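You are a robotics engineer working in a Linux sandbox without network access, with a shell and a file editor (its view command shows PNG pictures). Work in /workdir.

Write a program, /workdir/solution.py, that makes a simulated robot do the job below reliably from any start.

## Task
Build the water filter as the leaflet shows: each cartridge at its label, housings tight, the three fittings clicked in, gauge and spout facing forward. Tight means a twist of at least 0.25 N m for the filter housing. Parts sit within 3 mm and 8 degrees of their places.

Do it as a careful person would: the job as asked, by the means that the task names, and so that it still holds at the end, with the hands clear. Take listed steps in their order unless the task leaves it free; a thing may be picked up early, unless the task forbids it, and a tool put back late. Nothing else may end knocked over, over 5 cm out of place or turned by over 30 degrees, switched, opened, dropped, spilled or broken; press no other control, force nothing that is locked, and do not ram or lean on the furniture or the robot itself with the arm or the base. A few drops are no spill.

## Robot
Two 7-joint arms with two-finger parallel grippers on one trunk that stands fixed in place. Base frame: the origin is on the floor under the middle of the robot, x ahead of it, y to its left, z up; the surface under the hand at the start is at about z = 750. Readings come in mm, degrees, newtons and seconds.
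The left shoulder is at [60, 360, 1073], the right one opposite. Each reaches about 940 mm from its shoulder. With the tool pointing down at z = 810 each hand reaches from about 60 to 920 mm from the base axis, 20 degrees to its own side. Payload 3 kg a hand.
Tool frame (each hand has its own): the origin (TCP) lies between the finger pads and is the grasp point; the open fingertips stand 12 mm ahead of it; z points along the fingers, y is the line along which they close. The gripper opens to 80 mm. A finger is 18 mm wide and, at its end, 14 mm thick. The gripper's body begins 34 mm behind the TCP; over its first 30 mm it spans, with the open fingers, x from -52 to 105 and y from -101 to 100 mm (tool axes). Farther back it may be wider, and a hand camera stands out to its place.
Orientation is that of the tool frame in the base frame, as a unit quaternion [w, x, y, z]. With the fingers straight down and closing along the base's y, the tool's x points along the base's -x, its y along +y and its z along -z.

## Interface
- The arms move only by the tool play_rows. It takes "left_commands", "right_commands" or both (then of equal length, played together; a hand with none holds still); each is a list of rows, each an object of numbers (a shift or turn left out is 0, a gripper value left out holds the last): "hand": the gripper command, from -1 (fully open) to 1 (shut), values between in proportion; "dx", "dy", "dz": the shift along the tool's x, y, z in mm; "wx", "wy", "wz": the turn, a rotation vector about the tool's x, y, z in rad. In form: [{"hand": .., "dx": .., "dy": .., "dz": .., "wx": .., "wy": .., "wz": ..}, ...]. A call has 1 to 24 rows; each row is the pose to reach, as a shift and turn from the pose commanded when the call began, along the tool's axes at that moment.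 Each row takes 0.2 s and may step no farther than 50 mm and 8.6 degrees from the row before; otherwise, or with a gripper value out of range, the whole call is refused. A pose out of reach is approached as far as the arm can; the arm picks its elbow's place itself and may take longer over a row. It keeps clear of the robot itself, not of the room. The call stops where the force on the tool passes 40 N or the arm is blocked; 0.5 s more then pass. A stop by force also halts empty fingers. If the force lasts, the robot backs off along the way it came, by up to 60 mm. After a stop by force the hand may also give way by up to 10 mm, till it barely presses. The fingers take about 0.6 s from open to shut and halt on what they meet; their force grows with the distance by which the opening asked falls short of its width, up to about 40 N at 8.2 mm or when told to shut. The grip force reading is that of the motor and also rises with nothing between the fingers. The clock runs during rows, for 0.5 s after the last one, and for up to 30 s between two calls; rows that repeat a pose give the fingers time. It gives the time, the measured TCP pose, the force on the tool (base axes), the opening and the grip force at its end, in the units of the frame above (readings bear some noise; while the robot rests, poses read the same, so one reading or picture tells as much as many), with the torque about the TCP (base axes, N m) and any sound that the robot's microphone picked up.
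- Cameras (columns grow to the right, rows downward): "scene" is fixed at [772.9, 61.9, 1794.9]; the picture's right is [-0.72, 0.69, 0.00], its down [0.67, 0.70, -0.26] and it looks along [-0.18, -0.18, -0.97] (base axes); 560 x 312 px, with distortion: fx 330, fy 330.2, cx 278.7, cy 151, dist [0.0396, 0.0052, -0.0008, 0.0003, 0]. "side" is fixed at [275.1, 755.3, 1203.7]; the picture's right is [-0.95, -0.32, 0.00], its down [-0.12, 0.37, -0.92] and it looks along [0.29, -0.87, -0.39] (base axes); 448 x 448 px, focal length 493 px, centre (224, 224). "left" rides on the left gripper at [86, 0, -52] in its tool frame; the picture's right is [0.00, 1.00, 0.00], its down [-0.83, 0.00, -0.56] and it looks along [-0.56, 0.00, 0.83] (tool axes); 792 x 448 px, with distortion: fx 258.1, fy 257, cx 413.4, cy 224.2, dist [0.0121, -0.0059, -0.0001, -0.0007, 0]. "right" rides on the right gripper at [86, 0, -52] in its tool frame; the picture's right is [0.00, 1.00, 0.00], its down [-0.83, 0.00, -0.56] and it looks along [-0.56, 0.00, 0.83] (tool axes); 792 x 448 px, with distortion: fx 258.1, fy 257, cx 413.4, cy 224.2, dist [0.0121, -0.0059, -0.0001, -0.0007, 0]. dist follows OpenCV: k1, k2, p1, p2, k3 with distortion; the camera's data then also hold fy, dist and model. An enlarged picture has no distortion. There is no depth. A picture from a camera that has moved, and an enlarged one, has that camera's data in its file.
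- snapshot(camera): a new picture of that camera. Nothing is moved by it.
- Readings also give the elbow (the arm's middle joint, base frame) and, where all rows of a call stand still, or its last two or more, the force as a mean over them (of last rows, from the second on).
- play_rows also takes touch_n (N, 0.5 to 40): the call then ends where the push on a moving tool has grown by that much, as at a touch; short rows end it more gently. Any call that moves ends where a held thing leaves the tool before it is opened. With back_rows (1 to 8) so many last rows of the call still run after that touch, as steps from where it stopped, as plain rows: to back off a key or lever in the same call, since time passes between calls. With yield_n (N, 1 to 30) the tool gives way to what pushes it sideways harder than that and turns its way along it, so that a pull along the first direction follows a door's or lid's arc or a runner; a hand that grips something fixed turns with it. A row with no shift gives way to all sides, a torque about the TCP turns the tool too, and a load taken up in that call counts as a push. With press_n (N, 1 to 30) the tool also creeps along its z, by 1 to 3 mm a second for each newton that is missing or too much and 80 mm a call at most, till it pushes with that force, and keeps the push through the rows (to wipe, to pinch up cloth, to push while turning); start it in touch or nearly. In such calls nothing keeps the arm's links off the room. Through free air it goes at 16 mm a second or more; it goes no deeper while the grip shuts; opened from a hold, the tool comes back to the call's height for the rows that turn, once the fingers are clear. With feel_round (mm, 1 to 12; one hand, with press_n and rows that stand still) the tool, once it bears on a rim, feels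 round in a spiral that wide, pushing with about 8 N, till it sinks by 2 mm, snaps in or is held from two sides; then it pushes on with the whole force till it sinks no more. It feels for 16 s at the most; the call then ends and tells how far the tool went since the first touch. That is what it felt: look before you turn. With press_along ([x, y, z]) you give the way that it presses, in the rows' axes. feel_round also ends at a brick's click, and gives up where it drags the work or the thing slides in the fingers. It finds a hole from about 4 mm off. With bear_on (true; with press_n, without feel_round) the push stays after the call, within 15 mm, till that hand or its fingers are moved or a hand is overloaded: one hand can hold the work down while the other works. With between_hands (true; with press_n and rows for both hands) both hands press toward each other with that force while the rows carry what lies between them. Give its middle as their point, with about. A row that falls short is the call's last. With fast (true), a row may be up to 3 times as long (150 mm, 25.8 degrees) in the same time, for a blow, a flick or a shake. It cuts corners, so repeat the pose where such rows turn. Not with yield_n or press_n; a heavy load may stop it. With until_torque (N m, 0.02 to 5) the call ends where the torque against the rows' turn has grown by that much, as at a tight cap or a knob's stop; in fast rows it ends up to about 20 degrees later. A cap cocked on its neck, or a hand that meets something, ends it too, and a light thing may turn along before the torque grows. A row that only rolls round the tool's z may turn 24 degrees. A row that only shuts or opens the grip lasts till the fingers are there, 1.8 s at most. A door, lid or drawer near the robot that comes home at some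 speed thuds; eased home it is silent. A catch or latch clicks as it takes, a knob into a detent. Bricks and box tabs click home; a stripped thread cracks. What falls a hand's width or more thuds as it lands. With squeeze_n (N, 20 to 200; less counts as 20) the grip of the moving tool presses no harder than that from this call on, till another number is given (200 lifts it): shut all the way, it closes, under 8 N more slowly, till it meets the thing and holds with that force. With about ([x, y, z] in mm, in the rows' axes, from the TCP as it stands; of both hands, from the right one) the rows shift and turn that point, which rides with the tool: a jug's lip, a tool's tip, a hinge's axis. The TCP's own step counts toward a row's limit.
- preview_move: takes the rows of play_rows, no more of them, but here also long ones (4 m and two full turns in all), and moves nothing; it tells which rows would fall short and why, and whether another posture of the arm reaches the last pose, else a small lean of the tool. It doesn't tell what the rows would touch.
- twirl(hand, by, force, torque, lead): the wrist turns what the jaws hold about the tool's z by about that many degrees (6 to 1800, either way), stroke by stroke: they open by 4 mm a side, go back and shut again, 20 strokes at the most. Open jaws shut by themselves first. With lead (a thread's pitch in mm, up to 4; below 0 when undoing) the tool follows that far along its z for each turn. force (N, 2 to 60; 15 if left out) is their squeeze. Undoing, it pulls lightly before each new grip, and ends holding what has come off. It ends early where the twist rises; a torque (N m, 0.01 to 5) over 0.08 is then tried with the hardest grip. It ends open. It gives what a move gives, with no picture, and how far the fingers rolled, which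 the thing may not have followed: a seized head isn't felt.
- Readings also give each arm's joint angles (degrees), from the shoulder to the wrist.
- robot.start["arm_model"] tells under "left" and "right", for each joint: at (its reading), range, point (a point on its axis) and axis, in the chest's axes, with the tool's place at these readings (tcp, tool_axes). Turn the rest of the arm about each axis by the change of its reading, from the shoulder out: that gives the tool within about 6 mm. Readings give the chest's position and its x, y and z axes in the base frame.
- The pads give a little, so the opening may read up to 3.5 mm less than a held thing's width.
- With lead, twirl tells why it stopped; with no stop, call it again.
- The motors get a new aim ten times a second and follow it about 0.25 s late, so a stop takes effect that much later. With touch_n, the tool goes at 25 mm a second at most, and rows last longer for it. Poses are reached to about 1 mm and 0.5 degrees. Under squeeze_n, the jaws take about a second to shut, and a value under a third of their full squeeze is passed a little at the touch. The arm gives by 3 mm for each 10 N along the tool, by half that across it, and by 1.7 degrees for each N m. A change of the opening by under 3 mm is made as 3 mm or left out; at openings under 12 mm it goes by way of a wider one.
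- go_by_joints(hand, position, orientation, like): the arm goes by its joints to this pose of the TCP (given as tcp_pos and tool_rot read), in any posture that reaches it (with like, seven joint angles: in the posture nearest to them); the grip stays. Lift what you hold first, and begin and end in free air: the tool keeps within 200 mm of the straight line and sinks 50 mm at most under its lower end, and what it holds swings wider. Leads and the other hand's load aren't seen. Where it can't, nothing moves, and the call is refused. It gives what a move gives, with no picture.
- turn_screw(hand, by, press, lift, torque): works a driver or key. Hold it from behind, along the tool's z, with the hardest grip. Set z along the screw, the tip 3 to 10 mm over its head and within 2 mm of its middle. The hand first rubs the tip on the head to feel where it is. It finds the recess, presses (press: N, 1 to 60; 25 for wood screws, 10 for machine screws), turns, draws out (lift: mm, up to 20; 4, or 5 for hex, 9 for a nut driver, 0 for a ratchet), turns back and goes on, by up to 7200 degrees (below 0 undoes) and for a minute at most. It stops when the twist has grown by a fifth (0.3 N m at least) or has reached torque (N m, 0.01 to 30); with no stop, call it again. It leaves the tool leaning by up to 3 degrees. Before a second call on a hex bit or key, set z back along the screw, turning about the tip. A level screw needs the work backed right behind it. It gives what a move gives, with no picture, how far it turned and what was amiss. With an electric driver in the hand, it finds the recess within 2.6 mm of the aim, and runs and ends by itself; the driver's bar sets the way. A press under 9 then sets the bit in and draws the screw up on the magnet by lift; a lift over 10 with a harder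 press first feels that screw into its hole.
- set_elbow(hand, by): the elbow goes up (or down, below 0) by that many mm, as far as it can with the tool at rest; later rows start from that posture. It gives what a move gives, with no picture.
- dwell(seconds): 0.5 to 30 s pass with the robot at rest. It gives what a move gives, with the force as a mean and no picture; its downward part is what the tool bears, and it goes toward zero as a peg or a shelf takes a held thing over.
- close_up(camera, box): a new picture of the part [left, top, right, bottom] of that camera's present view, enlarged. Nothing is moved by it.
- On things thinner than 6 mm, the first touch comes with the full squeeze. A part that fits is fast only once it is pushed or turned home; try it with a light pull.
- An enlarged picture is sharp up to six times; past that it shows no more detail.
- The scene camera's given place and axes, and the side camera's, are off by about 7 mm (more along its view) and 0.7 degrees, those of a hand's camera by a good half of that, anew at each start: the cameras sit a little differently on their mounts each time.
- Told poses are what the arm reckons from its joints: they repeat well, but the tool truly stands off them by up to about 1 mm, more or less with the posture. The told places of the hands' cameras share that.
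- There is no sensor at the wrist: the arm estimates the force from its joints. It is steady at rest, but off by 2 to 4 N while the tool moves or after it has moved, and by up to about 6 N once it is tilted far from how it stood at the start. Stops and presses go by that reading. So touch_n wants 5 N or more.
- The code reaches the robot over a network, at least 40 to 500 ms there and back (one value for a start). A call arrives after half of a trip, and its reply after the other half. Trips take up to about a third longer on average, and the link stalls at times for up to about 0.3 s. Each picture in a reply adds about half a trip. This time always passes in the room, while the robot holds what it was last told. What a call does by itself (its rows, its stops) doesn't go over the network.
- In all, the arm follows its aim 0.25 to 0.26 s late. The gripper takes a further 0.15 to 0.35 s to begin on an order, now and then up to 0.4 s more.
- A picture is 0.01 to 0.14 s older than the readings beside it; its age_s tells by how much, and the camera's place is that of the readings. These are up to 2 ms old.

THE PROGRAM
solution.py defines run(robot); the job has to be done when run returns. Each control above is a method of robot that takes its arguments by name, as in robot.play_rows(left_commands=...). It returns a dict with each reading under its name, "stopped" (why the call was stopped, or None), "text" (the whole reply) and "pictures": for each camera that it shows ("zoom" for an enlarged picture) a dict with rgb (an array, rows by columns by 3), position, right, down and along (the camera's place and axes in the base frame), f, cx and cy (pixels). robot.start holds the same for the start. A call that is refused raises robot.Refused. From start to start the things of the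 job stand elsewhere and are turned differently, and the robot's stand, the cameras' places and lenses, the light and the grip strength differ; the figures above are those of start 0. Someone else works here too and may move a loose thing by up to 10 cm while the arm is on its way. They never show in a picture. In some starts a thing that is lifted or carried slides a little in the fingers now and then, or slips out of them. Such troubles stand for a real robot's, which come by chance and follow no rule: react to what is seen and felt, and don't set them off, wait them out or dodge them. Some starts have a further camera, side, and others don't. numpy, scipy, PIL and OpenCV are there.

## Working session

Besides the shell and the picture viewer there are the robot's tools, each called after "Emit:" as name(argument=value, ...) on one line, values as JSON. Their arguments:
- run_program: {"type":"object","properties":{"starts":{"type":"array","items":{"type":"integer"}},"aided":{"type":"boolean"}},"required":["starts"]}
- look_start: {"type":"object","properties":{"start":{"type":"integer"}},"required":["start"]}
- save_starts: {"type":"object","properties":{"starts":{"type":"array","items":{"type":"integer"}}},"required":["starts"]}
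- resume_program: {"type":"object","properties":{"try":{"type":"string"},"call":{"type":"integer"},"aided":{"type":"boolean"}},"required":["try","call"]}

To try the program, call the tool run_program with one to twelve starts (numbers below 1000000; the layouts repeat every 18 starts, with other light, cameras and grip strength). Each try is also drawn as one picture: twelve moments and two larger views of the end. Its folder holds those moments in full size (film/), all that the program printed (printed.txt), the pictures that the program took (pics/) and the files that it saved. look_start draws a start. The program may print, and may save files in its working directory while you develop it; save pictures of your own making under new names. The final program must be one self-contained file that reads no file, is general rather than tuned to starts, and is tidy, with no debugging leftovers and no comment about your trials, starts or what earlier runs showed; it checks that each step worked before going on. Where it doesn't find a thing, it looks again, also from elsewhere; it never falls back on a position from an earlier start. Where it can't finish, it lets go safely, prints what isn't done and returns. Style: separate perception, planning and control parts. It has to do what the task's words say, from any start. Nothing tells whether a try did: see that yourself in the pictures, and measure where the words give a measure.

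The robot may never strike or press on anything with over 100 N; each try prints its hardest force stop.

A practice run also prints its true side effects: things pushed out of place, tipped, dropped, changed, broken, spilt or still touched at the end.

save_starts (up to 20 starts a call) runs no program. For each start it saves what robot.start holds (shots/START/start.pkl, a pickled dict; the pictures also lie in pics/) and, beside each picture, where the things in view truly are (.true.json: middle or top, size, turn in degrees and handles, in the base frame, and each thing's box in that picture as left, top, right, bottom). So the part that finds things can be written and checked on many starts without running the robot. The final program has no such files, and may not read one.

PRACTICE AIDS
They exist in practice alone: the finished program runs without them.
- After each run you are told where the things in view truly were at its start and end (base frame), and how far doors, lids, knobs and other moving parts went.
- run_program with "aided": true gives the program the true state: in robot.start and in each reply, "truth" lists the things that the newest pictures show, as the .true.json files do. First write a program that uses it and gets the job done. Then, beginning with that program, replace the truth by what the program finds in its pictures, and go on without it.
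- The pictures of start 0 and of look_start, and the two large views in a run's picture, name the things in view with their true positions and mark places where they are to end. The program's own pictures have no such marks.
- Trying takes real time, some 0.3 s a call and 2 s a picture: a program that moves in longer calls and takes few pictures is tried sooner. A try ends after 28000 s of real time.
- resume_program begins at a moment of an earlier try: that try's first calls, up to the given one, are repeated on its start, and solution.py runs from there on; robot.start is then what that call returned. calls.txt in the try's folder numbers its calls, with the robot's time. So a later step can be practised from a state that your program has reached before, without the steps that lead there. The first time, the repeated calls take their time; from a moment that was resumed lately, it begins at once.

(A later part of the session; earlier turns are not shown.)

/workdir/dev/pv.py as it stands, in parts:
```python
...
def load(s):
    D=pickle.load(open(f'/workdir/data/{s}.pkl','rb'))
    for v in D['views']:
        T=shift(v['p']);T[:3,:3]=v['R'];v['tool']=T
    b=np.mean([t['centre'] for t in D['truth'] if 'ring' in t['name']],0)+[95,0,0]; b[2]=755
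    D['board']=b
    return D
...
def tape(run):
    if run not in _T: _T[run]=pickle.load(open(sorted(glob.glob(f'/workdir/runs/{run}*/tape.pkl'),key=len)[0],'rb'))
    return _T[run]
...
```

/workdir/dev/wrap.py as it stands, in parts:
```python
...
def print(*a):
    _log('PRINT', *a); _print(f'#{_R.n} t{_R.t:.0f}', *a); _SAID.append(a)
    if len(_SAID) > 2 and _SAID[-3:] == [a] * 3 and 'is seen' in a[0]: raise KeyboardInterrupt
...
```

```bash
cd /workdir && cat src/40_plan.py; grep -n "^#70" runs/033_start91/log.txt | cut -c1-600; sed -n 70,72p runs/033_start91/calls.txt | cut -c1-600
```

```text
# ======================================================================================
# Planning
# ======================================================================================

SIDES = {"left": 1, "right": -1}
UPPER_ARM, FOREARM, FOREARM_SET, WRIST_LINK, HAND_LENGTH = 326.6, 392.8, 12.1, 88, 207
ROLL_MIDDLE, ROLL_RANGE = -45, 164  # of the last joint
RUN_UP = 35  # the last stretch of a reach, made along the fingers
CRUISING_HEIGHT = 870  # of an empty hand, which then passes over any loose part
MARGINS, CROWDING = (2, 4, 6, 10, 16, 24), np.array([np.inf, 9, 4, 2, 0.8, 0.25, 0])
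REGRASP = 4

Posture = namedtuple("Posture", "wrist span swing bend roll")
Move = namedtuple("Move", "cost part side grasp pick drop goal")  # without a goal, the part is only put down
Stroke = namedtuple("Stroke", "cost side grasp start sweep")


@functools.cache
def hand_outline(opening):
    """Points on the hand (tool frame), and how much of a margin each one needs below itself."""
    fingers = [Block((-9, opening / 2 + set_back, low), (9, opening / 2 + set_back + 14, high), turn(Z, side))
               for side in (0, 180) for set_back, low, high in ((0, -9, 12), (6, -22, -12), (12, -34, -24))]
    body = [Block((-21, -102, -110), (21, 102, -35)), Block((-53, -15, -87), (-28, 15, -47)),
            Block((-16, -16, -15), (16, 16, 15), shift(96, 0, -70) @ turn(Y, -34)),
            Block((30, -12, -100), (80, 12, -80)), Block((-25, -95, -165), (25, -45, -120)),
            Rod(-110 * Z, -260 * Z, 47)]
    fingers = np.vstack([solid.skin(14) for solid in fingers])
    body = np.vstack([solid.skin(13) for solid in body[:4]] + [solid.skin(24) for solid in body[4:]])
    return np.vstack([fingers, body]), np.r_[np.zeros(len(fingers)), np.full(len(body), 0.5)]


def spread(poses, points):
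    """The points as carried by each of many poses."""
    return points @ poses[:, :3, :3].transpose(0, 2, 1) + place(poses)[:, None]


class Relief:
    """The heights of all solids as seen from above, widened by each of the margins."""
    CORNER, CELL, CELLS = np.array([250, -800]), 2, np.array([500, 800])

    def __init__(self, solids):
        top = np.full(self.CELLS, TABLE_HEIGHT, np.float32)
        points = np.vstack([solid.skin(2.5) for solid in solids])
        np.maximum.at(top, self.cells(points), points[:, 2])
        layers = []
        for cells in range(1, MARGINS[-1] // self.CELL + 1):
            top = cv2.dilate(top, cv2.getStructuringElement(cv2.MORPH_RECT if cells % 2 else cv2.MORPH_CROSS, (3, 3)))
            layers += [top] * (cells * self.CELL in MARGINS)
        self.layers = layers

    def cells(self, points):
        index = np.clip(((points[..., :2] - self.CORNER) / self.CELL).astype(int), 0, self.CELLS - 1)
        return index[..., 0], index[..., 1]

    def crowding(self, clouds, below=0):
        """For each cloud of points, a cost that grows as its margin shrinks."""
        cells = self.cells(clouds)
        kept = sum((clouds[..., 2] - below * margin >= layer[cells]).all(-1)
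                   for margin, layer in zip(MARGINS, self.layers))
        return CROWDING[kept]

    def depth(self, clouds, margin):
        """For each cloud of points, how far it reaches under the top of anything within the margin."""
        return (self.layers[MARGINS.index(margin)][self.cells(clouds)] - clouds[..., 2]).max(-1)


def posture(shoulder, tools):
    """How an arm stands, elbow up, at these tool poses.

    Span is the way from shoulder to wrist; swing, bend and roll are the wrist's three joints,
    and a wrist that bends back counts as straight.
    """
    ahead, tool_x = tools[:, :3, 2], tools[:, :3, 0]
    flange, link = place(tools) - HAND_LENGTH * ahead, unit(place(tools) - shoulder)
    for _ in range(8):
        link = unit(link - dot(link, ahead)[:, None] * ahead)
        wrist = flange - WRIST_LINK * link
        span, out = norm(wrist - shoulder, axis=1), unit((wrist - shoulder) * (1, 1, 0))
        at_wrist = np.arccos(np.clip((span ** 2 + FOREARM ** 2 - UPPER_ARM ** 2) / (2 * span * FOREARM), -1, 1))
        dip = (np.arcsin((shoulder[2] - wrist[:, 2]) / span) + at_wrist + math.radians(FOREARM_SET))[:, None]
        forearm, above = np.cos(dip) * out - np.sin(dip) * Z, np.sin(dip) * out + np.cos(dip) * Z
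        sideways = dot(ahead, np.cross(Z, out))
        # Leaning straight outward, the wrist bends back a little rather than swing round.
        pull = forearm + 0.35 * np.exp(-(sideways[:, None] / 0.2) ** 2) * above
        link = link + 3 * (pull - dot(pull, ahead)[:, None] * ahead)
    link = unit(link)
    swing = np.degrees(np.arctan2(sideways, dot(pull - ahead, above)))
    roll = np.degrees(np.arctan2(dot(np.cross(link, tool_x), ahead), -dot(link, tool_x)))
    bend = np.where((dot(ahead, above) > 0) & (np.abs(swing) < 80), 0, angle_between(forearm, ahead))
    return Posture(wrist, span, swing, bend, wrapped(np.sign(shoulder[1]) * roll, ROLL_MIDDLE))


def strain(shoulder, tools):
    """A cost for each tool pose that grows as the arm nears its limits."""
    arm = posture(shoulder, tools)
    spare = np.array([(UPPER_ARM + FOREARM - 8 - arm.span) / 40, (arm.span - 245) / 50,
                      (125 - np.abs(arm.swing)) / 50, arm.bend / 30 + 0.1,
                      (ROLL_RANGE - 12 - np.abs(arm.roll - ROLL_MIDDLE)) / 45])
    across = np.maximum(-np.sign(shoulder[1]) * place(tools)[:, 1], 0) / 150
    cost = np.array([4, 2, 2, 2, 2]) @ np.maximum(1 - spare, 0) ** 2 + across ** 2 + np.abs(arm.roll) / 400
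    return np.where((spare > 0).all(0), cost, np.inf)


def descent_strain(shoulder, tools):
    """The strain of standing at each tool pose and of coming down to it."""
    return np.maximum(strain(shoulder, tools), strain(shoulder, shift(0, 0, 105) @ tools))


def run_up(tool):
    return tool @ shift(0, 0, -RUN_UP)


def lean_and_yaw(tool):
    lean = tilt(-Z, tool[:3, 2])
    return rotation_vector(lean), heading(-(lean.T @ tool)[:3, 0])


def glide(shoulder, start, roll, end, stride):
    """Tool poses from start to end that turn the way round which the last joint, now at roll, allows."""
    states = []
    for tool, joint in ((start, roll), (end, posture(shoulder, end[None]).roll[0])):
        lean, yaw = lean_and_yaw(tool)
        yaw = wrapped(yaw, np.sign(shoulder[1]) * joint + heading(place(tool) - shoulder))
        states.append(np.r_[place(tool), np.degrees(lean), yaw])
    change = states[1] - states[0]
    count = math.ceil(max(norm(change[:3]) / stride, (norm(change[3:6]) + abs(change[6])) / 7.5, 1))
    return np.array([shift(state[:3]) @ turn(state[3:6], 1) @ turn(Z, state[6]) @ DOWN
                     for state in np.linspace(*states, count + 1)])


def straight(start, end, stride):
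    """Poses after start on the straight way to end."""
    step = untwist(end @ inverse(start), place(start))
    count = math.ceil(max(norm(step[:3]) / stride, math.degrees(norm(step[3:])) / min(stride, 7.5), 1))
    return [twist(step * k / count, place(start)) @ start for k in range(1, count + 1)]


def lifted_clear(path, points, relief, floor):
    """The path, raised in gentle slopes as far as these points (tool frame) need to pass over everything."""
    grounded = spread(np.array([at_height(tool, 0) for tool in path]), points)
    needs = np.min([relief.depth(grounded, margin) + 20 + 4 * (16 - margin) for margin in (2, 6, 16)], 0)
    steps = np.abs(np.subtract.outer(range(len(path)), range(len(path))))
    heights = (needs - 20 * np.maximum(steps - 1, 0)).max(1)
    return np.array([at_height(tool, max(height, floor, tool[2, 3])) for tool, height in zip(path, heights)])


def within_reach(shoulder, tool):
    """A pose to look from, drawn toward the shoulder if it has to be."""
    inward = unit((shoulder - place(tool)) * (1, 1, 0))
    nearer = np.array([shift(inward * way) @ tool for way in range(0, 300, 10)])
    return nearer[np.isfinite(descent_strain(shoulder, nearer)).argmax()]


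def beside(shoulder, tool):
    """A pose for a second look at what the tool points at, from the easier side."""
    sides = np.array([tool @ shift(0, aside, 0) for aside in (70, -70)])
    return within_reach(shoulder, sides[descent_strain(shoulder, sides).argmin()])


def route(shoulder, start, roll, target, points, relief, loaded):
    """The legs of a way up and over everything to a tool pose, or to the lowest free place above it."""
    stride, floor = (30, 0) if loaded else (44, CRUISING_HEIGHT)
    end = lifted_clear([target], points, relief, floor)[0]
    path = lifted_clear(glide(shoulder, start, roll, end, stride), points, relief, floor)
    if path[:, 2, 3].max() > max(1000, start[2, 3], end[2, 3]):
        # Tall furniture is in the way: turn the hand nearer to the robot.
        halt = shoulder + (480, -shoulder[1] / 2, -130)
        halts = [start, shift(halt - place(start)) @ start, shift(halt - place(end)) @ end, end]
        rolls = [roll, *posture(shoulder, np.array(halts[1:3])).roll]
        detour = np.vstack([glide(shoulder, a, joint, b, stride) for a, joint, b in zip(halts, rolls, halts[1:])])
        path = min(path, lifted_clear(detour, points, relief, floor), key=lambda way: way[:, 2, 3].max())
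    rise = [straight(start, path[0], 0.7 * stride)] if path[0, 2, 3] > start[2, 3] + 1 else []
    descent = [straight(path[-1], end, 14)] if path[-1, 2, 3] > end[2, 3] + 1 else []
    return [*rise, path[1:], *descent]


class Planner:
    """Chooses the hand, the grasp and any stops on the way that bring a part to its goal."""

    def __init__(self, shoulders):
        self.shoulders = shoulders
        self.shunned = []  # (side, tool pose) that proved not to work

    def tool_costs(self, side, tools):
        cost = descent_strain(self.shoulders[side], tools)
        for bad in (pose for shunned_side, pose in self.shunned if shunned_side == side):
            alike = np.einsum("nij,ij->n", tools[:, :3, :3], bad[:3, :3]) > 1 + 2 * math.cos(math.radians(22))
            cost += 12 * (alike & (norm(place(tools) - place(bad), axis=1) < 15))
        return cost

    def rate(self, kind, pose, relief):
        """The cost of each hand and grasp for a part at a pose, and the tool poses that have it."""
        tools = pose @ kind.symmetries @ np.array([grasp.pose for grasp in kind.grasps])[:, None]
        openings, risks = np.array([[(grasp.opening, grasp.risk)] for grasp in kind.grasps]).transpose(2, 0, 1)
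        lean, cant = angle_between(tools[..., :3, 2], -Z), np.abs(tools[..., 2, 1])
        awkward = np.where((lean < 56) & (cant < 0.52), (lean / 32) ** 2 + 4 * (cant > 0.4) + risks, np.inf)
        if in_holder(kind, pose):  # a stem can't be aimed from far off its axis
            awkward[norm(place(tools)[..., :2] - pose[:2, 3], axis=-1) > 20] = np.inf
        costs = np.full((len(SIDES), *lean.shape), np.inf)
        for opening in np.unique(openings[np.isfinite(awkward).any(1)]):
            usable, (points, below) = np.isfinite(awkward) & (openings == opening), hand_outline(opening)
            here = tools[usable]
            crowding = np.maximum(*(relief.crowding(spread(at, points), below) for at in (here, run_up(here))))
            for cost, (side, shoulder) in zip(costs, self.shoulders.items()):
                wrists = posture(shoulder, here).wrist[:, None] + 60 * circle(16) - 55 * Z
                cost[usable] = self.tool_costs(side, here) + np.maximum(crowding, relief.crowding(wrists, 0.5))
                if kind is RINGS:  # the same hand presses a ring down from over its middle
                    centred = here.copy()
                    centred[:, :2, 3] = pose[:2, 3]
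                    cost[usable] += strain(shoulder, centred)
        costs += awkward
        return costs.min(2), tools[np.arange(len(kind.grasps)), costs.argmin(2)]

    @staticmethod
    def stops(part, bench, others, relief):
        """Free places to put a part down at, with their costs."""
        kind, outline = part.kind, part.kind.outline
        spots = carry(bench.board, lattice(np.arange(-125, 126, 25), np.arange(-300, 301, 25), [0]))
        reach = circle(24) * np.array([0.2, 0.4, 0.6])[:, None, None] * (kind.size / 1.2 + 12)
        costs = relief.crowding(spots[:, None] + reach.reshape(-1, 3) + 0.1 * Z)
        costs += norm(spots - part.middle, axis=1) / 400
        options = []
        for _ in range(8):
            if costs.min() < 6:
                spot, cost = spots[costs.argmin()], costs.min()
                costs[norm(spots - spot, axis=1) < 70] = np.inf
                options += [(cost, bench.resting(kind, rest, spot, yaw))
                            for rest in kind.rests[kind.stem or kind is RINGS:]
                            for yaw in ([0] if rest[2, 2] > 0.5 else range(0, 360, 30))]
        for spot in carry(bench.board, list(HOLDERS.values())) if kind.stem else ():
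            if all(rod.distance(spot + np.outer((5, 15, 25), Z)).min() > 9 for other in others for rod in other.solids):
                poses = np.array([shift(spot) @ turn(Z, yaw) @ kind.rests[0]
                                  for yaw in ([0] if kind.round else range(0, 360, 30))])
                options += zip(relief.crowding(spread(poses, outline[outline[:, 2] > 20])), poses)
        return [(cost, pose) for cost, pose in options if np.isfinite(cost)]

    def seatings(self, goal, bench, others):
        """The cost of each hand and grasp for putting a part onto its seat, and the tool poses that have it."""
        target = goal.pose(bench.base, goal.landing)
        beside = Relief([solid for solid in bench.solids(others)
                         if isinstance(solid, Block) or norm((solid.start - place(target))[:2]) > 5])
        costs, tools = self.rate(goal.kind, target, beside)
        slants = np.array([grasp.slant for grasp in goal.kind.grasps])
        return costs + np.where(slants <= (45 if goal.kind.stem else 30), slants / 12, np.inf), tools

    def next_move(self, part, goal, bench, others):
        """The first move of the cheapest way to the goal; its cost is infinite if there is none."""
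        kind, target, relief = part.kind, goal.pose(bench.base, goal.landing), Relief(bench.solids(others))
        pick_costs, picks = self.rate(kind, part.pose, relief)
        onward, drops = self.seatings(goal, bench, others)
        onward += norm(place(target) - part.middle) / 300
        direct = np.ones(onward.shape, bool)
        if np.isfinite(pick_costs).any() and (pick_costs + onward).min() > 2 * REGRASP:
            stops = [(cost, *self.rate(kind, pose, relief)) for cost, pose in self.stops(part, bench, others, relief)]
            for cost, costs, tools in 3 * stops:
                by_stop = cost + REGRASP + costs + (costs + onward).min()
                better = by_stop < onward
                onward[better], drops[better], direct[better] = by_stop[better], tools[better], False
        best = np.unravel_index((pick_costs + onward).argmin(), onward.shape)
        return Move((pick_costs + onward)[best], part, list(SIDES)[best[0]], kind.grasps[best[1]],
                    picks[best], drops[best], goal if direct[best] else None)

    def screw_stroke(self, housing, relief):
        """The hand and grasp with the best clockwise stroke round a housing on its thread."""
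        strokes, turns = [Stroke(np.inf, *[None] * 4)], np.arange(0, -720, -10)
        for side, grasp in itertools.product(SIDES, HOUSINGS.grasps):
            if grasp.slant <= 30:
                tools = np.array([housing @ turn(Z, angle) @ grasp.pose for angle in turns])
                points, below = hand_outline(grasp.opening - 4)
                costs = self.tool_costs(side, tools) + relief.crowding(spread(tools, points), below) / 4
                for first, sweep in itertools.product(range(36), range(4, 29)):
                    cost = costs[first:first + sweep + 1].max() + 36 / sweep + grasp.slant / 10
                    strokes.append(Stroke(cost, side, grasp, turn(Z, turns[first]) @ grasp.pose, 10 * sweep))
        return min(strokes, key=lambda stroke: stroke.cost)

70 137.4 s play_rows
71 138.2 s play_rows
72 139.4 s play_rows
```

```bash
cd /workdir && cat dev/lg.sh; cat dev/st.py; ls runs/033_start91; grep -n "STOP" runs/033_start91/log.txt | cut -c1-330 | head -8; cat runs/033_start91/printed.txt | tail -30
```

```text
#!/bin/bash
# lg.sh RUN CALL before after [width]
f=$(ls -d /workdir/runs/$1* | head -1)/log.txt; n=$(grep -n "#$2 " $f | head -1 | cut -d: -f1)
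sed -n "$((n-$3)),$((n+$4))p" $f | sed 's/^ *//; s/ T\[[^]]*\]//; s/{.touch_n.: 8}/touch/; s/stopped in row//; s/(left hand): the force//; s/(right hand): the force//; s/{.camera.*//' | grep -v '^park\|^sight_base\|^locate(' | cut -c1-${5:-200}
import pickle,sys,glob,re,collections
import numpy as np
for d in sorted(glob.glob(f'/workdir/runs/{sys.argv[1]}*')):
    T=pickle.load(open(d+'/tape.pkl','rb'));n=T['n0'];big=[];C=collections.Counter()
    for name,k,r in T['tape']:
        if isinstance(r,str): continue
        n+=1
        s=r.get('stopped')
        if s:
            C[re.sub(r'[\d.]+|left|right','',s)[:90]]+=1
            if 'passed' in s or 'limit' in s or 'blocked' in s: big.append((n,s[:200],{a:b for a,b in k.items() if 'commands' not in a}))
    print(d[-12:],big)
    if len(sys.argv)>2: print(C)
calls.txt
film
film.png
log.txt
pics
printed.txt
solution.py
tape.pkl
133:    #52 t110 l 11r dx-0.69 dy-0.59 dz40.48 {'touch_n': 8} -> [669.2, 22.9, 807.3] F[-0.4, -1.6, -0.3] T[0.27, -0.07, 0.17] w4.6 STOP stopped in row 11 (left hand): the force
141:      #57 t118 l 13r dx-0.80 dy-0.25 dz47.79 {'touch_n': 8} -> [657.2, -0.4, 798.2] F[-1.0, -0.8, 1.2] T[0.22, -0.1, 0.13] w48.6 STOP stopped in row 13 (left hand): the force
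172:    #70 t137 r 23r dx-0.25 dy-0.15 dz96.57 {'touch_n': 8} -> [507.7, -107.7, 775.2] F[2.2, 0.6, 1.7] T[-0.18, 0.54, -0.05] w15.6 STOP stopped in row 23 (right hand): the forc
188:    #78 t148 r 12r dx-0.65 dy0.21 dz41.97 {'touch_n': 8} -> [665.2, -109.1, 807.3] F[0.1, -0.2, 1.4] T[-0.02, 0.06, -0.18] w4.6 STOP stopped in row 12 (right hand): the forc
196:      #83 t157 r 13r dx-0.73 dy0.15 dz48.17 {'touch_n': 8} -> [656.1, -84.6, 797.9] F[2.3, 0.1, 1.8] T[0.16, 0.48, -0.11] w48.6 STOP stopped in row 13 (right hand): the forc
242:    #103 t181 r 12r dx-0.31 dy-0.62 dz40.70 {'touch_n': 8} -> [647.8, -145.2, 807.6] F[0.4, 0.5, 1.1] T[-0.03, 0.28, -0.09] w4.5 STOP stopped in row 10 (right hand): the forc
250:      #108 t189 r 13r dx-0.09 dy-1.15 dz47.71 {'touch_n': 8} -> [656.9, -169.0, 798.3] F[0.9, 0.2, -0.5] T[-0.29, 0.2, -0.15] w49.5 STOP stopped in row 13 (right hand): the forc
296:    #128 t217 l 12r dx10.32 dy0.12 dz39.79 {'touch_n': 8} -> [656.0, -169.5, 854.8] F[1.1, -5.6, 0.1] T[0.11, -0.06, 0.2] w39.1 STOP stopped in row 12 (left hand): the force
#520 t867 Setback: the left arm fell short of its aim.
#521 t868 Setback: the left arm fell short of its aim.
#561 t934 The water filter is built.
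calls 561 pics 111 t 934 cpu 104
```

```bash
cd /workdir && cat dev/wrap.py; cat dev/build.py
```

```text
# ---- DEV WRAPPER ----
import pickle as _pk, io as _io, base64 as _b64, time as _time, traceback as _tb, zlib as _zl
np.set_printoptions(precision=2, suppress=True, linewidth=220)
_L = []; _D = [0]
_KEEP = {k.name: k for k in KINDS}
def _log(*a): _L.append('  ' * _D[0] + ' '.join(str(x) for x in a))
def _p(T):
    return f"[{T[0,3]:.1f} {T[1,3]:.1f} {T[2,3]:.1f} z{np.round(T[:3,2],3).tolist()} yaw{heading(T[:3,0]):.1f}]"
def _s(v):
    if isinstance(v, np.ndarray) and v.shape == (4, 4): return _p(v)
    if isinstance(v, Match): return f"{_p(v.pose)} s{v.score:.2f}"
    if isinstance(v, Part): return f"{v.kind.name}{np.round(v.middle,1).tolist()} z{np.round(v.pose[:3,2],2).tolist()} yaw{heading(v.pose[:3,0]):.0f} s{v.score:.2f}"
    if isinstance(v, Move): return f"Move({_s(v.part)} {v.side} cost{v.cost:.1f} slant{v.grasp.slant} w{v.grasp.width} pick{_p(v.pick)} drop{_p(v.drop)} {'GOAL' if v.goal else 'stop'})"
    if isinstance(v, Stroke): return f"Stroke({v.side} cost{v.cost:.1f} slant{v.grasp and v.grasp.slant} sweep{v.sweep})"
    if isinstance(v, Arm): return v.side
    if isinstance(v, Goal): return f'Goal({v.kind.name} y{v.spot[1]:.0f} {v.state} {v.turned:.0f})'
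    if isinstance(v, Kind): return v.name
    if isinstance(v, (float, np.floating)): return f"{v:.2f}"
    if isinstance(v, (bool, np.bool_, int, type(None))): return str(v)
    if isinstance(v, tuple) and len(v) == 2: return '(' + ', '.join(map(_s, v)) + ')'
    if isinstance(v, list) and v and isinstance(v[0], Part): return ''.join('\n' + '  ' * _D[0] + '      ' + _s(x) for x in v)
    return type(v).__name__
class _Rec:
    def __init__(s, robot):
        s.robot, s.start, s.Refused, s.n, s.t, s.tape, s.truth, s.pics = robot, robot.start, robot.Refused, 0, 0, [], {}, 0
    def __getattr__(s, name):
        def call(**k):
            try: r = getattr(s.robot, name)(**k)
            except s.Refused as e:
                _log(f"#{s.n}+ {name} REFUSED {e}"); s.tape.append((name, k, str(e))); raise
            s.n += 1; s.t = r.get('t', s.t)
            keep = {a: b for a, b in r.items() if a != 'pictures'}
            keep['text'] = keep['text'].split('truth')[0][:1500]
            keep['pictures'] = {c: dict(p, rgb=cv2.imencode('.png', p['rgb'])[1]) for c, p in (r.get('pictures') or {}).items()}
            s.tape.append((name, k, keep))
            if r.get('truth') and r.get('pictures'): s.truth = r['truth']
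            side = 'left' if 'left_commands' in k else 'right' if 'right_commands' in k else None
            if name == 'play_rows':
                rows = k[side + '_commands']; o = {a: b for a, b in k.items() if 'commands' not in a}
                last = ' '.join(f"{a}{b:.2f}" for a, b in rows[-1].items() if abs(b) > .004 or a == 'hand')
                heard = [x for x in r['text'].split('\n') if 'heard' in x or 'reach' in x or 'felt' in x or 'feel' in x]
                _log(f"#{s.n} t{s.t:.0f} {side[0]} {len(rows)}r {last} {o or ''} -> {r[side+'_tcp_pos']} F{r[side+'_ft_force']} T{r[side+'_ft_torque']} w{r[side+'_grip_width']}", ('STOP ' + r['stopped'][:40]) if r['stopped'] else '', *[h[:200] for h in heard])
            elif r.get('pictures'):
                s.pics += 1; _log(f"#{s.n} {name} pic{s.pics} {k}")
            else: _log(f"#{s.n} t{s.t:.0f} {name} {keep['text'][:200]!r}", r.get(k.get('hand', '') + '_joint angles', ''))
            return r
        return call
def _true(part):
    name = {'cap': 'end cap'}.get(part.kind.name, part.kind.name)
    c = [t for t in _R.truth if name in t['name'] and 'centre' in t]
    if not c: return ''
    t = min(c, key=lambda t: norm(part.middle - t['centre']))
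    return f" | true {t['centre']} err {part.middle - t['centre']}"
_FITS = []; _GRAB = ('look_closely', 'look_at_held', 'look_at_seated', 'look_at_facing', 'locate', 'find_parts')
def _lite(v):
    if isinstance(v, View): return ('view', v._id, v.tool, v.camera, [tuple(b) for b in v.blockers])
    if isinstance(v, Kind): return ('kind', v.name)
    if isinstance(v, Part): return ('part', v.kind.name, v.pose.copy(), v.score)
    if isinstance(v, Rod): return ('rod', *v)
    if isinstance(v, Match): return ('match', *v)
    if isinstance(v, Bench): return ('bench', v.board, v.base)
    if isinstance(v, Shape): return ('shape', v.clear, v.chrome, v.fixed.astype('f4'), v.round.astype('f4'), [tuple(b) for b in v.solids])
    if isinstance(v, (list, tuple)): return [_lite(x) for x in v]
    return v
_vinit = View.__init__
def _vinit2(s, *a, **k):
    _vinit(s, *a, **k); s._id = len(_R.tape) - 1
View.__init__ = _vinit2
def _trace(owner, name):
    f = getattr(owner, name) if owner else globals()[name]
    def g(*a, **k):
        args = a[1:] if owner else a
        _log(f"{name}({', '.join(_s(x) for x in args if not isinstance(x, (list, View, Shape, Bench, Relief)))})"); _D[0] += 1; t0 = _time.process_time()
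        try: r = f(*a, **k)
        finally: _D[0] -= 1
        dt = _time.process_time() - t0
        if not owner and name in _GRAB: _FITS.append(dict(name=name, n=_R.n, args=_lite(a), result=_lite(r), truth=_R.truth))
        if r is not None or dt > 2: _log(f"  = {_s(r)}" + (_true(r) if isinstance(r, Part) else '') + (f" cpu{dt:.0f}" if dt > 2 else ''))
        return r
    if owner: setattr(owner, name, g)
    else: globals()[name] = g
class _P(_pk.Pickler):
    def persistent_id(s, o): return o.name if isinstance(o, Kind) else None
class _U(_pk.Unpickler):
    def persistent_load(s, i): return _KEEP[i]
def _plain(v):
    if isinstance(v, (Part, Goal, Bench, World)): return ('@', type(v).__name__, id(v), {a: _plain(b) for a, b in vars(v).items()})
    if isinstance(v, (list, tuple)): return type(v)(map(_plain, v)) if type(v) in (list, tuple) else None
    if isinstance(v, dict): return {a: _plain(b) for a, b in v.items()}
    return v
def _unplain(v, memo):
    if isinstance(v, tuple) and v and isinstance(v[0], str) and v[0] == '@':
        if v[2] not in memo: memo[v[2]] = globals()[v[1]](**{a: _unplain(b, memo) for a, b in v[3].items()})
        return memo[v[2]]
    if isinstance(v, (list, tuple)): return type(v)(_unplain(x, memo) for x in v)
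    if isinstance(v, dict): return {a: _unplain(b, memo) for a, b in v.items()}
    return v
_STATES = {}
def _dump(job):
    st = dict(job={a: _plain(b) for a, b in vars(job).items() if a not in ('robot', 'arms', 'planner', 'load')},
              mounts={s: (a.mount_error, a.easy_joints) for s, a in job.arms.items()}, shunned=list(job.planner.shunned))
    f = _io.BytesIO(); _P(f).dump(st); _STATES[_R.n] = f.getvalue()
for _o, _names in ((Job, _JOB_TRACE), (None, _FN_TRACE), (World, ['take_stock']), (Planner, ['screw_stroke']), (Arm, ['push_down', 'feel_round', 'wring', 'unwind'])):
    for _n in _names:
        if hasattr(_o, _n) or _n in globals(): _trace(_o, _n)
_advance, _survey, _safe, _run = Job.advance, Job.survey, Job.make_safe, run
_SUM = []
def _advance2(job):
    _dump(job); _log(f"STATE {_R.n} t{_R.t:.0f} done {sum(g.state == DONE for g in job.world.goals)}")
    if _STOP and _STOP(job) or _R.t > _TMAX: raise KeyboardInterrupt
    return _advance(job)
def _survey2(job):
    global _RESUME
    if _R.t > _TMAX: raise KeyboardInterrupt
    if not _RESUME or job.world: return _survey(job)
    st = _U(_io.BytesIO(_zl.decompress(_b64.b64decode(_RESUME)))).load()
    vars(job).update(_unplain(st['job'], {})); job.planner.shunned = st['shunned']
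    for s, m in st['mounts'].items(): job.arms[s].mount_error, job.arms[s].easy_joints = m
def _safe2(job):
    if job.world or not _RESUME: _safe(job)
Job.advance, Job.survey, Job.make_safe = _advance2, _survey2, _safe2
_print = print
_SAID = []
def print(*a):
    _log('PRINT', *a); _print(f'#{_R.n} t{_R.t:.0f}', *a); _SAID.append(a)
    if len(_SAID) > 2 and _SAID[-3:] == [a] * 3 and 'is seen' in a[0]: raise KeyboardInterrupt
def run(robot):
    global _R
    _R = _Rec(robot)
    if _RESUME:
        st = _pk.loads(_zl.decompress(_b64.b64decode(_START)))
        _R.start = dict(robot.start); _R.start['arm_model'] = st['arm_model']
        _R.start.update(robot.play_rows(left_commands=[{'dz': 0}])); _R.n = _N0 + 1
        _R.start['pictures'] = {s: robot.snapshot(camera=s)['pictures'][s] for s in SIDES}; _R.n += 2; _R.t = _R.start['t']
    try: _run(_R)
    except KeyboardInterrupt: print('dev stop')
    except Exception: print(_tb.format_exc()[-900:])
    finally:
        _print(f"calls {_R.n} pics {_R.pics} t {_R.t:.0f} cpu {_time.process_time():.0f}")
        open('log.txt', 'w').write('\n'.join(_L))
        _pk.dump(dict(start=dict(_R.start), tape=_R.tape, states=_STATES, fits=_FITS, resume=_RESUME, n0=_N0), open('tape.pkl', 'wb'))
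"""build.py [final] [resume=RUN:CALL] [stop=EXPR] [quiet] [extra=FILE]"""
import sys,glob,pickle,zlib,base64
o=dict((a.split('=',1)+[''])[:2] for a in sys.argv[1:])
src=''.join(open(f).read() for f in sorted(glob.glob('/workdir/src/*.py')))
if 'final' not in o:
    res=st=None;n0=0
    if 'resume' in o:
        r,n=o['resume'].split(':');n0=int(n);T=pickle.load(open(sorted(glob.glob(f'/workdir/runs/{r}*/tape.pkl'),key=len)[0],'rb'))
        n0=max(k for k in T['states'] if k<=n0);print('resume at',n0)
        enc=lambda b:base64.b64encode(zlib.compress(b)).decode()
        res=enc(T['states'][n0]);st=enc(pickle.dumps({'arm_model':T['start']['arm_model']}))
    src+=f"\n_RESUME={res!r}\n_START={st!r}\n_N0={n0}\n_VERBOSE={'quiet' not in o}\n_STOP={'lambda job: '+o['stop'] if 'stop' in o else None}\n"
    src+=f"_TMAX={o.get('tmax',1500)}\nMOST_SETBACKS={o.get('setbacks',4)}\n"
    if 'extra' in o: src+=open(o['extra']).read()
    src+="_JOB_TRACE='find_bench calibrate overview survey sight_base choose_move in_reach aim pick_up sight_target set_down let_go carry_out press_ring tighten screw finish revisit make_safe put_back face_forward'.split()\n"
    src+="_FN_TRACE='find_board find_base refit_board calibrate find_parts look_closely locate look_at_held look_at_seated look_at_facing'.split()\n"
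    src+=open('/workdir/dev/wrap.py').read()
compile(src,'solution.py','exec')
open(o.get('out','/workdir/solution.py'),'w').write(src)
```

```bash
cd /workdir && python dev/st.py 033 && python - <<'E'
import pickle
T=pickle.load(open('runs/033_start91/tape.pkl','rb'))
n=0
for name,k,r in T['tape']:
    if isinstance(r,str): continue
    n+=1
    if n in(70,):
        print(k['right_commands'][-7:]); print(r['text'])
E
```

```text
033_start102 []
033_start103 []
/033_start90 []
/033_start91 [(70, 'stopped in row 23 (right hand): the force on the tool passed its limit at 40 N (the readings are from after the stop); the commanded pose is now the measured one', {'touch_n': 8})]
/033_start92 []
/033_start93 []
/033_start94 []
/033_start95 []
/033_start96 []
/033_start97 []
/033_start98 []
/033_start99 []
[{'dx': -0.24705128734399295, 'dy': -0.14691162651268996, 'dz': 80.9408091510536, 'wx': 4.0373768451422545e-05, 'wy': -0.00017033278681481535, 'wz': 0.0011366552300295604}, {'dx': -0.2487195873908945, 'dy': -0.1479858484747183, 'dz': 85.62830643250561, 'wx': 4.0373768451422545e-05, 'wy': -0.00017033278681481535, 'wz': 0.0011366552300295604}, {'dx': -0.2503878874377392, 'dy': -0.14906007043663294, 'dz': 90.31580371395785, 'wx': 4.0373768451422545e-05, 'wy': -0.00017033278681481535, 'wz': 0.0011366552300295604}, {'dx': -0.25094398745341095, 'dy': -0.14941814442397572, 'dz': 91.87830280777519, 'wx': 4.0373768451422545e-05, 'wy': -0.00017033278681481535, 'wz': 0.0011366552300295604}, {'dx': -0.25150008746902586, 'dy': -0.1497762184113185, 'dz': 93.44080190159264, 'wx': 4.0373768451422545e-05, 'wy': -0.00017033278681481535, 'wz': 0.0011366552300295604}, {'dx': -0.25205618748464076, 'dy': -0.15013429239866127, 'dz': 95.00330099540997, 'wx': 4.0373768451422545e-05, 'wy': -0.00017033278681481535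, 'wz': 0.0011366552300295604}, {'dx': -0.2526122875003125, 'dy': -0.15049236638600405, 'dz': 96.56580008922731, 'wx': 4.0373768451422545e-05, 'wy': -0.00017033278681481535, 'wz': 0.0011366552300295604}]
t: 137.4
left_tcp_pos: [428.8, 378.4, 1079.1]
left_tool_rot: [0.001, 0.002, 1.0, -0.001]
left_ft_force: [0.1, -1.0, -0.3]
left_ft_torque: [0.07, 0.08, 0.05]
left_grip_width: 48.6
left_grasp_force: 0.1
left_joint angles: [14.8, -33.7, -16.2, 148.8, -9.8, 64.1, 5.3]
left_elbow: [-40.0, 410.0, 1380.1]
right_tcp_pos: [507.7, -107.7, 775.2]
right_tool_rot: [-0.003, -0.255, 0.967, 0.001]
right_ft_force: [2.2, 0.6, 1.7]
right_ft_torque: [-0.18, 0.54, -0.05]
right_grip_width: 15.6
right_grasp_force: 0.0
right_joint angles: [0.8, 30.8, 24.7, 131.1, -31.4, 23.9, 22.0]
right_elbow: [285.9, -322.2, 1306.0]
right joints allow a turn about the tool's z of: [160.0, -250.0]
chest position: [0.1, 0.2, 1073.1]
chest axes: [[1.0, 0.0, 0.0], [0.0, 1.0, 0.0], [0.0, 0.0, 1.0]]
stops so far: 1, the hardest at 40 N
stopped in row 23 (right hand): the force on the tool passed its limit at 40 N (the readings are from after the stop); the commanded pose is now the measured one
```

```bash
cd /workdir && dev/lg.sh 033_start90 616 95 12 230 | grep -v '^in_reach\|^= True' | head -130
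```

```text
pick_up(left, Move(gauge[481.1, 252.5, 763.2] z[0.92, -0.39, -0.01] yaw-34 s0.61 left cost18.5 slant90 w37.5 pick[494.9 247.8 768.5 z[0.0, 0.0, -1.0] yaw-155.6] drop[622.3 256.6 768.5 z[0.0, -0.0, -1.0] yaw165.0] stop), [492.6 247
#566 t1066 l 1r dx2.44 dy0.75 dz0.27 wy-0.00 wz0.04  -> [492.5, 246.4, 869.5] F[0.4, -0.9, 1.3] w48.2 
#567 t1071 l 23r dx0.37 dy0.15 dz99.71 touch -> [493.0, 246.7, 769.5] F[0.3, 1.9, 2.3] w48.2 
#568 t1072 l 2r dx0.12 dy-0.12 dz1.51 touch -> [492.4, 246.2, 768.0] F[-0.3, 1.0, 1.6] w48.2 
#569 t1074 l 1r hand1.00  -> [492.8, 246.4, 767.9] F[0.8, 0.8, 2.2] w37.1 
#570 t1076 l 4r dx-0.23 dy0.05 dz-15.84 touch -> [493.3, 247.1, 784.2] F[-0.6, -0.5, -0.7] w37.1 
set_down(left, [600.6 294.3 763.6 z[0.5, -0.866, -0.01] yaw-60.0], None)
sight_target(left, [600.6 294.3 763.6 z[0.5, -0.866, -0.01] yaw-60.0], None)
#571 t1078 l 9r dx-143.41 dy-55.89 dz-2.67 wy0.01 wz0.64  -> [646.3, 248.9, 787.3] F[-3.3, 1.2, 0.9] w37.1 
#572 close_up pic120 
look_at_held(gauge, [30.7 30.8 4.5 z[-0.704, -0.71, 0.014] yaw-135.6], [492.6 247.6 768.5 z[0.005, -0.001, -1.0] yaw-158.1])
= [30.7 30.8 4.5 z[-0.704, -0.71, 0.014] yaw-135.6] s0.88
= [600.6 294.3 763.6 z[0.5, -0.866, -0.01] yaw-60.0]
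#573 t1080 l 2r dx24.85 dy0.07 dz0.56  -> [622.0, 255.8, 786.8] F[1.1, -1.2, -0.3] w37.1 
#574 t1081 l 8r dx-0.16 dy-0.01 dz25.13 touch -> [622.9, 255.2, 767.9] F[-2.1, 0.1, 1.8] w37.1 STOP  6  
let_go(left, None)
#575 t1083 l 1r hand-0.20  -> [622.9, 255.2, 767.9] F[-2.0, 0.1, 2.3] w48.1 
#576 t1084 l 3r dz-35.00  -> [622.2, 255.8, 802.5] F[-0.7, 1.8, -0.8] w48.1 
STATE 576 t1084 done 12
choose_move()
#577 t1084 preview_move 'every row is in reach' 
#578 t1084 preview_move 'every row is in reach' 
= Move(gauge[616.3, 267.3, 763.3] z[0.5, -0.86, -0.01] yaw-60 s1.00 left cost13.1 slant45 w37.5 pick[623.4 255.1 770.6 z[-0.359, 0.618, -0.7] yaw120.2] drop[473.6 222.4 801.0 z[-0.707, 0.0, -0.707] yaw-0.0] stop) cpu8
carry_out(Move(gauge[616.3, 267.3, 763.3] z[0.5, -0.86, -0.01] yaw-60 s1.00 left cost13.1 slant45 w37.5 pick[623.4 255.1 770.6 z[-0.359, 0.618, -0.7] yaw120.2] drop[473.6 222.4 801.0 z[-0.707, 0.0, -0.707] yaw-0.0] stop))
aim(left, Move(gauge[616.3, 267.3, 763.3] z[0.5, -0.86, -0.01] yaw-60 s1.00 left cost13.1 slant45 w37.5 pick[623.4 255.1 770.6 z[-0.359, 0.618, -0.7] yaw120.2] drop[473.6 222.4 801.0 z[-0.707, 0.0, -0.707] yaw-0.0] stop))
#579 t1097 l 18r dx30.88 dy-68.93 dz-66.55 wx-0.32 wy0.76 wz0.75  -> [575.6, 197.1, 869.0] F[0.3, 1.6, 0.4] w48.1 
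#580 t1098 l 1r hand-0.25  -> [575.5, 196.8, 869.0] F[0.3, 1.3, 0.4] w51.1 
#581 close_up pic121 
#582 t1100 l 2r dx0.13 dy70.04 dz-0.06  -> [635.8, 232.2, 870.3] F[-1.6, -1.1, -0.2] w51.1 
#583 t1100 l 1r hand-0.25  -> [635.8, 232.0, 869.9] F[-1.2, -1.0, -0.3] w51.1 
#584 close_up pic122 
look_closely(gauge[616.3, 267.3, 763.3] z[0.5, -0.86, -0.01] yaw-60 s1.00)
= gauge[616.5, 266.4, 763.3] z[0.51, -0.86, -0.0] yaw-80 s0.75
= [623.5 254.3 770.7 z[-0.358, 0.613, -0.705] yaw120.4]
pick_up(left, Move(gauge[616.5, 266.4, 763.3] z[0.51, -0.86, -0.0] yaw-80 s1.00 left cost13.1 slant45 w37.5 pick[623.4 255.1 770.6 z[-0.359, 0.618, -0.7] yaw120.2] drop[473.6 222.4 801.0 z[-0.707, 0.0, -0.707] yaw-0.0] stop), [623
#585 t1102 l 1r dx-0.40 dy-0.09 dz-0.64 wy-0.01 wz-0.01  -> [636.5, 231.1, 869.9] F[-1.3, -0.4, -0.2] w51.1 
#586 t1107 l 23r dx-53.08 dz83.11 touch -> [625.1, 250.5, 773.6] F[-0.2, 1.0, 0.0] w51.1 
#587 t1109 l 4r dx-0.10 dy0.01 dz4.60 touch -> [623.9, 252.8, 770.1] F[-0.9, 1.1, -0.8] w51.1 
#588 t1110 l 1r hand1.00  -> [624.0, 252.7, 770.2] F[-1.4, 1.1, -0.9] w37.0 
#589 t1112 l 4r dx11.19 dy0.12 dz-11.33 touch -> [624.1, 252.8, 786.0] F[1.0, 0.9, -1.8] w37.0 
set_down(left, [466.1 222.4 756.0 z[-0.0, 0.0, 1.0] yaw0.0], None)
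sight_target(left, [466.1 222.4 756.0 z[-0.0, 0.0, 1.0] yaw0.0], None)
#590 t1117 l 23r dx72.43 dy-145.31 dz3.07 wx0.10 wy-0.75 wz1.98  -> [471.3, 225.1, 834.4] F[-0.4, -0.1, -0.5] w36.8 
#591 t1119 l 4r dx-17.74 dy-0.05 dz14.98 wx-0.07 wy-0.06 wz0.31  -> [448.2, 220.6, 834.7] F[-0.7, 1.1, 0.7] w36.8 
#592 close_up pic123 
look_at_held(gauge, [26.8 -0.0 37.2 z[-0.707, 0.0, -0.708] yaw0.4], [623.5 254.3 770.7 z[-0.358, 0.613, -0.705] yaw120.4])
= [26.8 -0.0 37.2 z[-0.707, 0.0, -0.708] yaw0.4] s0.53
#593 close_up pic124 
= [465.0 221.3 755.0 z[-0.0, -0.0, 1.0] yaw-0.0] s0.60
= [465.0 221.3 756.0 z[-0.0, -0.0, 1.0] yaw-0.0]
#594 t1120 l 2r dx17.07 dy1.06 dz-16.85  -> [472.2, 219.7, 834.0] F[-0.8, 1.9, -1.0] w36.8 
#595 t1122 l 11r dx27.80 dy-0.07 dz27.72 touch -> [472.2, 220.1, 815.4] F[0.6, -0.9, 1.1] w36.8 STOP  6  
#596 t1124 l 8r dx14.60 dy0.21 dz14.29 touch -> [472.5, 220.0, 815.3] F[-0.6, 0.2, 0.2] w36.8 STOP  2  
feel_round()
#597 t1141 l 4r  {'press_n': 10, 'feel_round': 4, 'press_along': [0.7074554959169191, -0.0003158515497716076, 0.7067578238228035]} -> [472.9, 223.7, 813.7] F[-2.0, 1.6, 7.3] w36.5 
#598 t1142 l 7r dx13.88 dy-0.59 dz13.80 wy-0.00 touch -> [473.2, 223.7, 813.6] F[-1.1, 0.6, 1.5] w36.6 STOP  2  
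sight_target(left, [465.0 221.3 756.0 z[-0.0, -0.0, 1.0] yaw-0.0], None)
#599 t1144 l 5r dx-32.60 dy3.94 dz3.96 wx-0.00 wy0.01  -> [447.0, 220.9, 834.5] F[-0.2, 0.6, 0.2] w36.5 
#600 close_up pic125 
look_at_held(gauge, [26.8 -0.0 37.2 z[-0.707, 0.0, -0.708] yaw0.4], [623.5 254.3 770.7 z[-0.358, 0.613, -0.705] yaw120.4])
= [26.8 -0.0 37.2 z[-0.707, 0.0, -0.708] yaw0.4] s0.35
#601 close_up pic126 
= [463.8 221.6 755.0 z[-0.0, -0.0, 1.0] yaw0.0] s0.59
= [463.8 221.6 756.0 z[-0.0, -0.0, 1.0] yaw-0.0]
#602 t1145 l 2r dx16.90 dy0.20 dz-16.97  -> [470.5, 220.5, 833.9] F[-1.2, 1.2, -0.6] w36.5 
#603 t1147 l 11r dx27.77 dy0.20 dz27.47 touch -> [470.7, 220.2, 813.5] F[-0.1, 0.0, 0.8] w36.6 STOP  6  
#604 t1148 l 7r dx13.46 dy0.15 dz12.65 wx-0.01 touch -> [471.6, 221.2, 812.7] F[-0.8, 1.7, -0.4] w36.5 STOP  3  
#605 t1150 l 7r dx12.17 dy0.99 dz12.81 wx0.00 wy-0.00 touch -> [469.7, 218.2, 801.9] F[-3.7, 1.8, 1.8] w36.5 STOP  5  
feel_round()
#606 t1167 l 4r  {'press_n': 10, 'feel_round': 4, 'press_along': [0.7118980704886568, -0.0010730053240645917, 0.7022819846002754]} -> [469.2, 219.5, 791.0] F[-2.2, 4.6, 1.9] w36.5 
#607 t1169 l 3r dx-2.29 dy-0.64 dz-2.22 wx-0.00 wy-0.01 wz-0.00 touch -> [469.5, 219.3, 792.9] F[-0.6, 2.2, -3.6] w36.5 
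let_go(left, None)
#608 t1170 l 1r hand-0.25  -> [469.5, 219.2, 792.9] F[-0.7, 2.1, -3.2] w49.4 
#609 t1171 l 3r dx0.42 dy0.06 dz-34.58  -> [494.0, 219.5, 817.1] F[-2.4, 1.0, -0.5] w49.4 
STATE 609 t1171 done 12
choose_move()
#610 t1171 preview_move 'every row is in reach' 
#611 t1171 preview_move 'every row is in reach' 
= Move(gauge[461.8, 220.6, 787.0] z[0.0, 0.0, 1.0] yaw2 s1.00 left cost4.0 slant15 w16 pick[461.8 220.6 806.0 z[0.009, -0.259, -0.966] yaw92.0] drop[679.3 101.7 833.7 z[-0.001, -0.257, -0.966] yaw89.6] GOAL)
carry_out(Move(gauge[461.8, 220.6, 787.0] z[0.0, 0.0, 1.0] yaw2 s1.00 left cost4.0 slant15 w16 pick[461.8 220.6 806.0 z[0.009, -0.259, -0.966] yaw92.0] drop[679.3 101.7 833.7 z[-0.001, -0.257, -0.966] yaw89.6] GOAL))
aim(left, Move(gauge[461.8, 220.6, 787.0] z[0.0, 0.0, 1.0] yaw2 s1.00 left cost4.0 slant15 w16 pick[461.8 220.6 806.0 z[0.009, -0.259, -0.966] yaw92.0] drop[679.3 101.7 833.7 z[-0.001, -0.257, -0.966] yaw89.6] GOAL))
#612 t1177 l 23r dx-22.12 dy-9.79 dz-73.79 wx-0.81 wy0.42 wz-1.36  -> [531.2, 231.2, 884.3] F[-1.3, 2.2, -0.3] w49.4 
#613 t1178 l 1r hand0.25  -> [531.1, 231.2, 884.3] F[-1.0, 2.3, 0.1] w29.5 
#614 close_up pic127 
#615 t1180 l 2r dx-0.19 dy-69.77 dz-0.14  -> [461.6, 229.4, 883.9] F[-1.6, -1.2, -1.5] w29.5 
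#616 close_up pic128 
look_closely(gauge[461.8, 220.6, 787.0] z[0.0, 0.0, 1.0] yaw2 s1.00)
= gauge[468.4, 223.6, 787.0] z[-0.0, -0.0, 1.0] yaw5 s0.19
PRINT Setback: the gauge is not where it was.
make_safe()
#617 t1182 l 4r dx-15.36 dy0.45 dz-58.49 wx-0.01  -> [462.3, 229.0, 944.7] F[-1.4, 0.2, -0.3] w29.5 
#618 t1185 l 14r dx110.15 dy-24.87 dz-169.71 wx-0.20 wy0.21 wz-1.52  -> [429.8, 377.9, 1079.8] F[-0.8, -0.2, 0.2] w29.5 
unwind([430.0 380.0 1080.0 z[0.0, 0.0, -1.0] yaw180.0])
#619 t1191 go_by_joints 't: 1190.9\nleft_tcp_pos: [429.6, 379.9, 1080.4]\nleft_tool_rot: [0.0, -0.001, 1.0, 0.001]\nleft_ft_force: [-0.6, 1.0, -0.5]\nleft_ft_torque: [-0.12, -0.14, 0.02]\nleft_grip_width: 29.5\nleft_grasp_force: 0
survey()
overview(left)
#620 t1194 l 10r dx-70.82 dy-414.20 dz69.85  -> [500.8, -33.1, 1010.3] F[0.3, 1.9, -0.5] w29.5 
#621 snapshot pic129 
```

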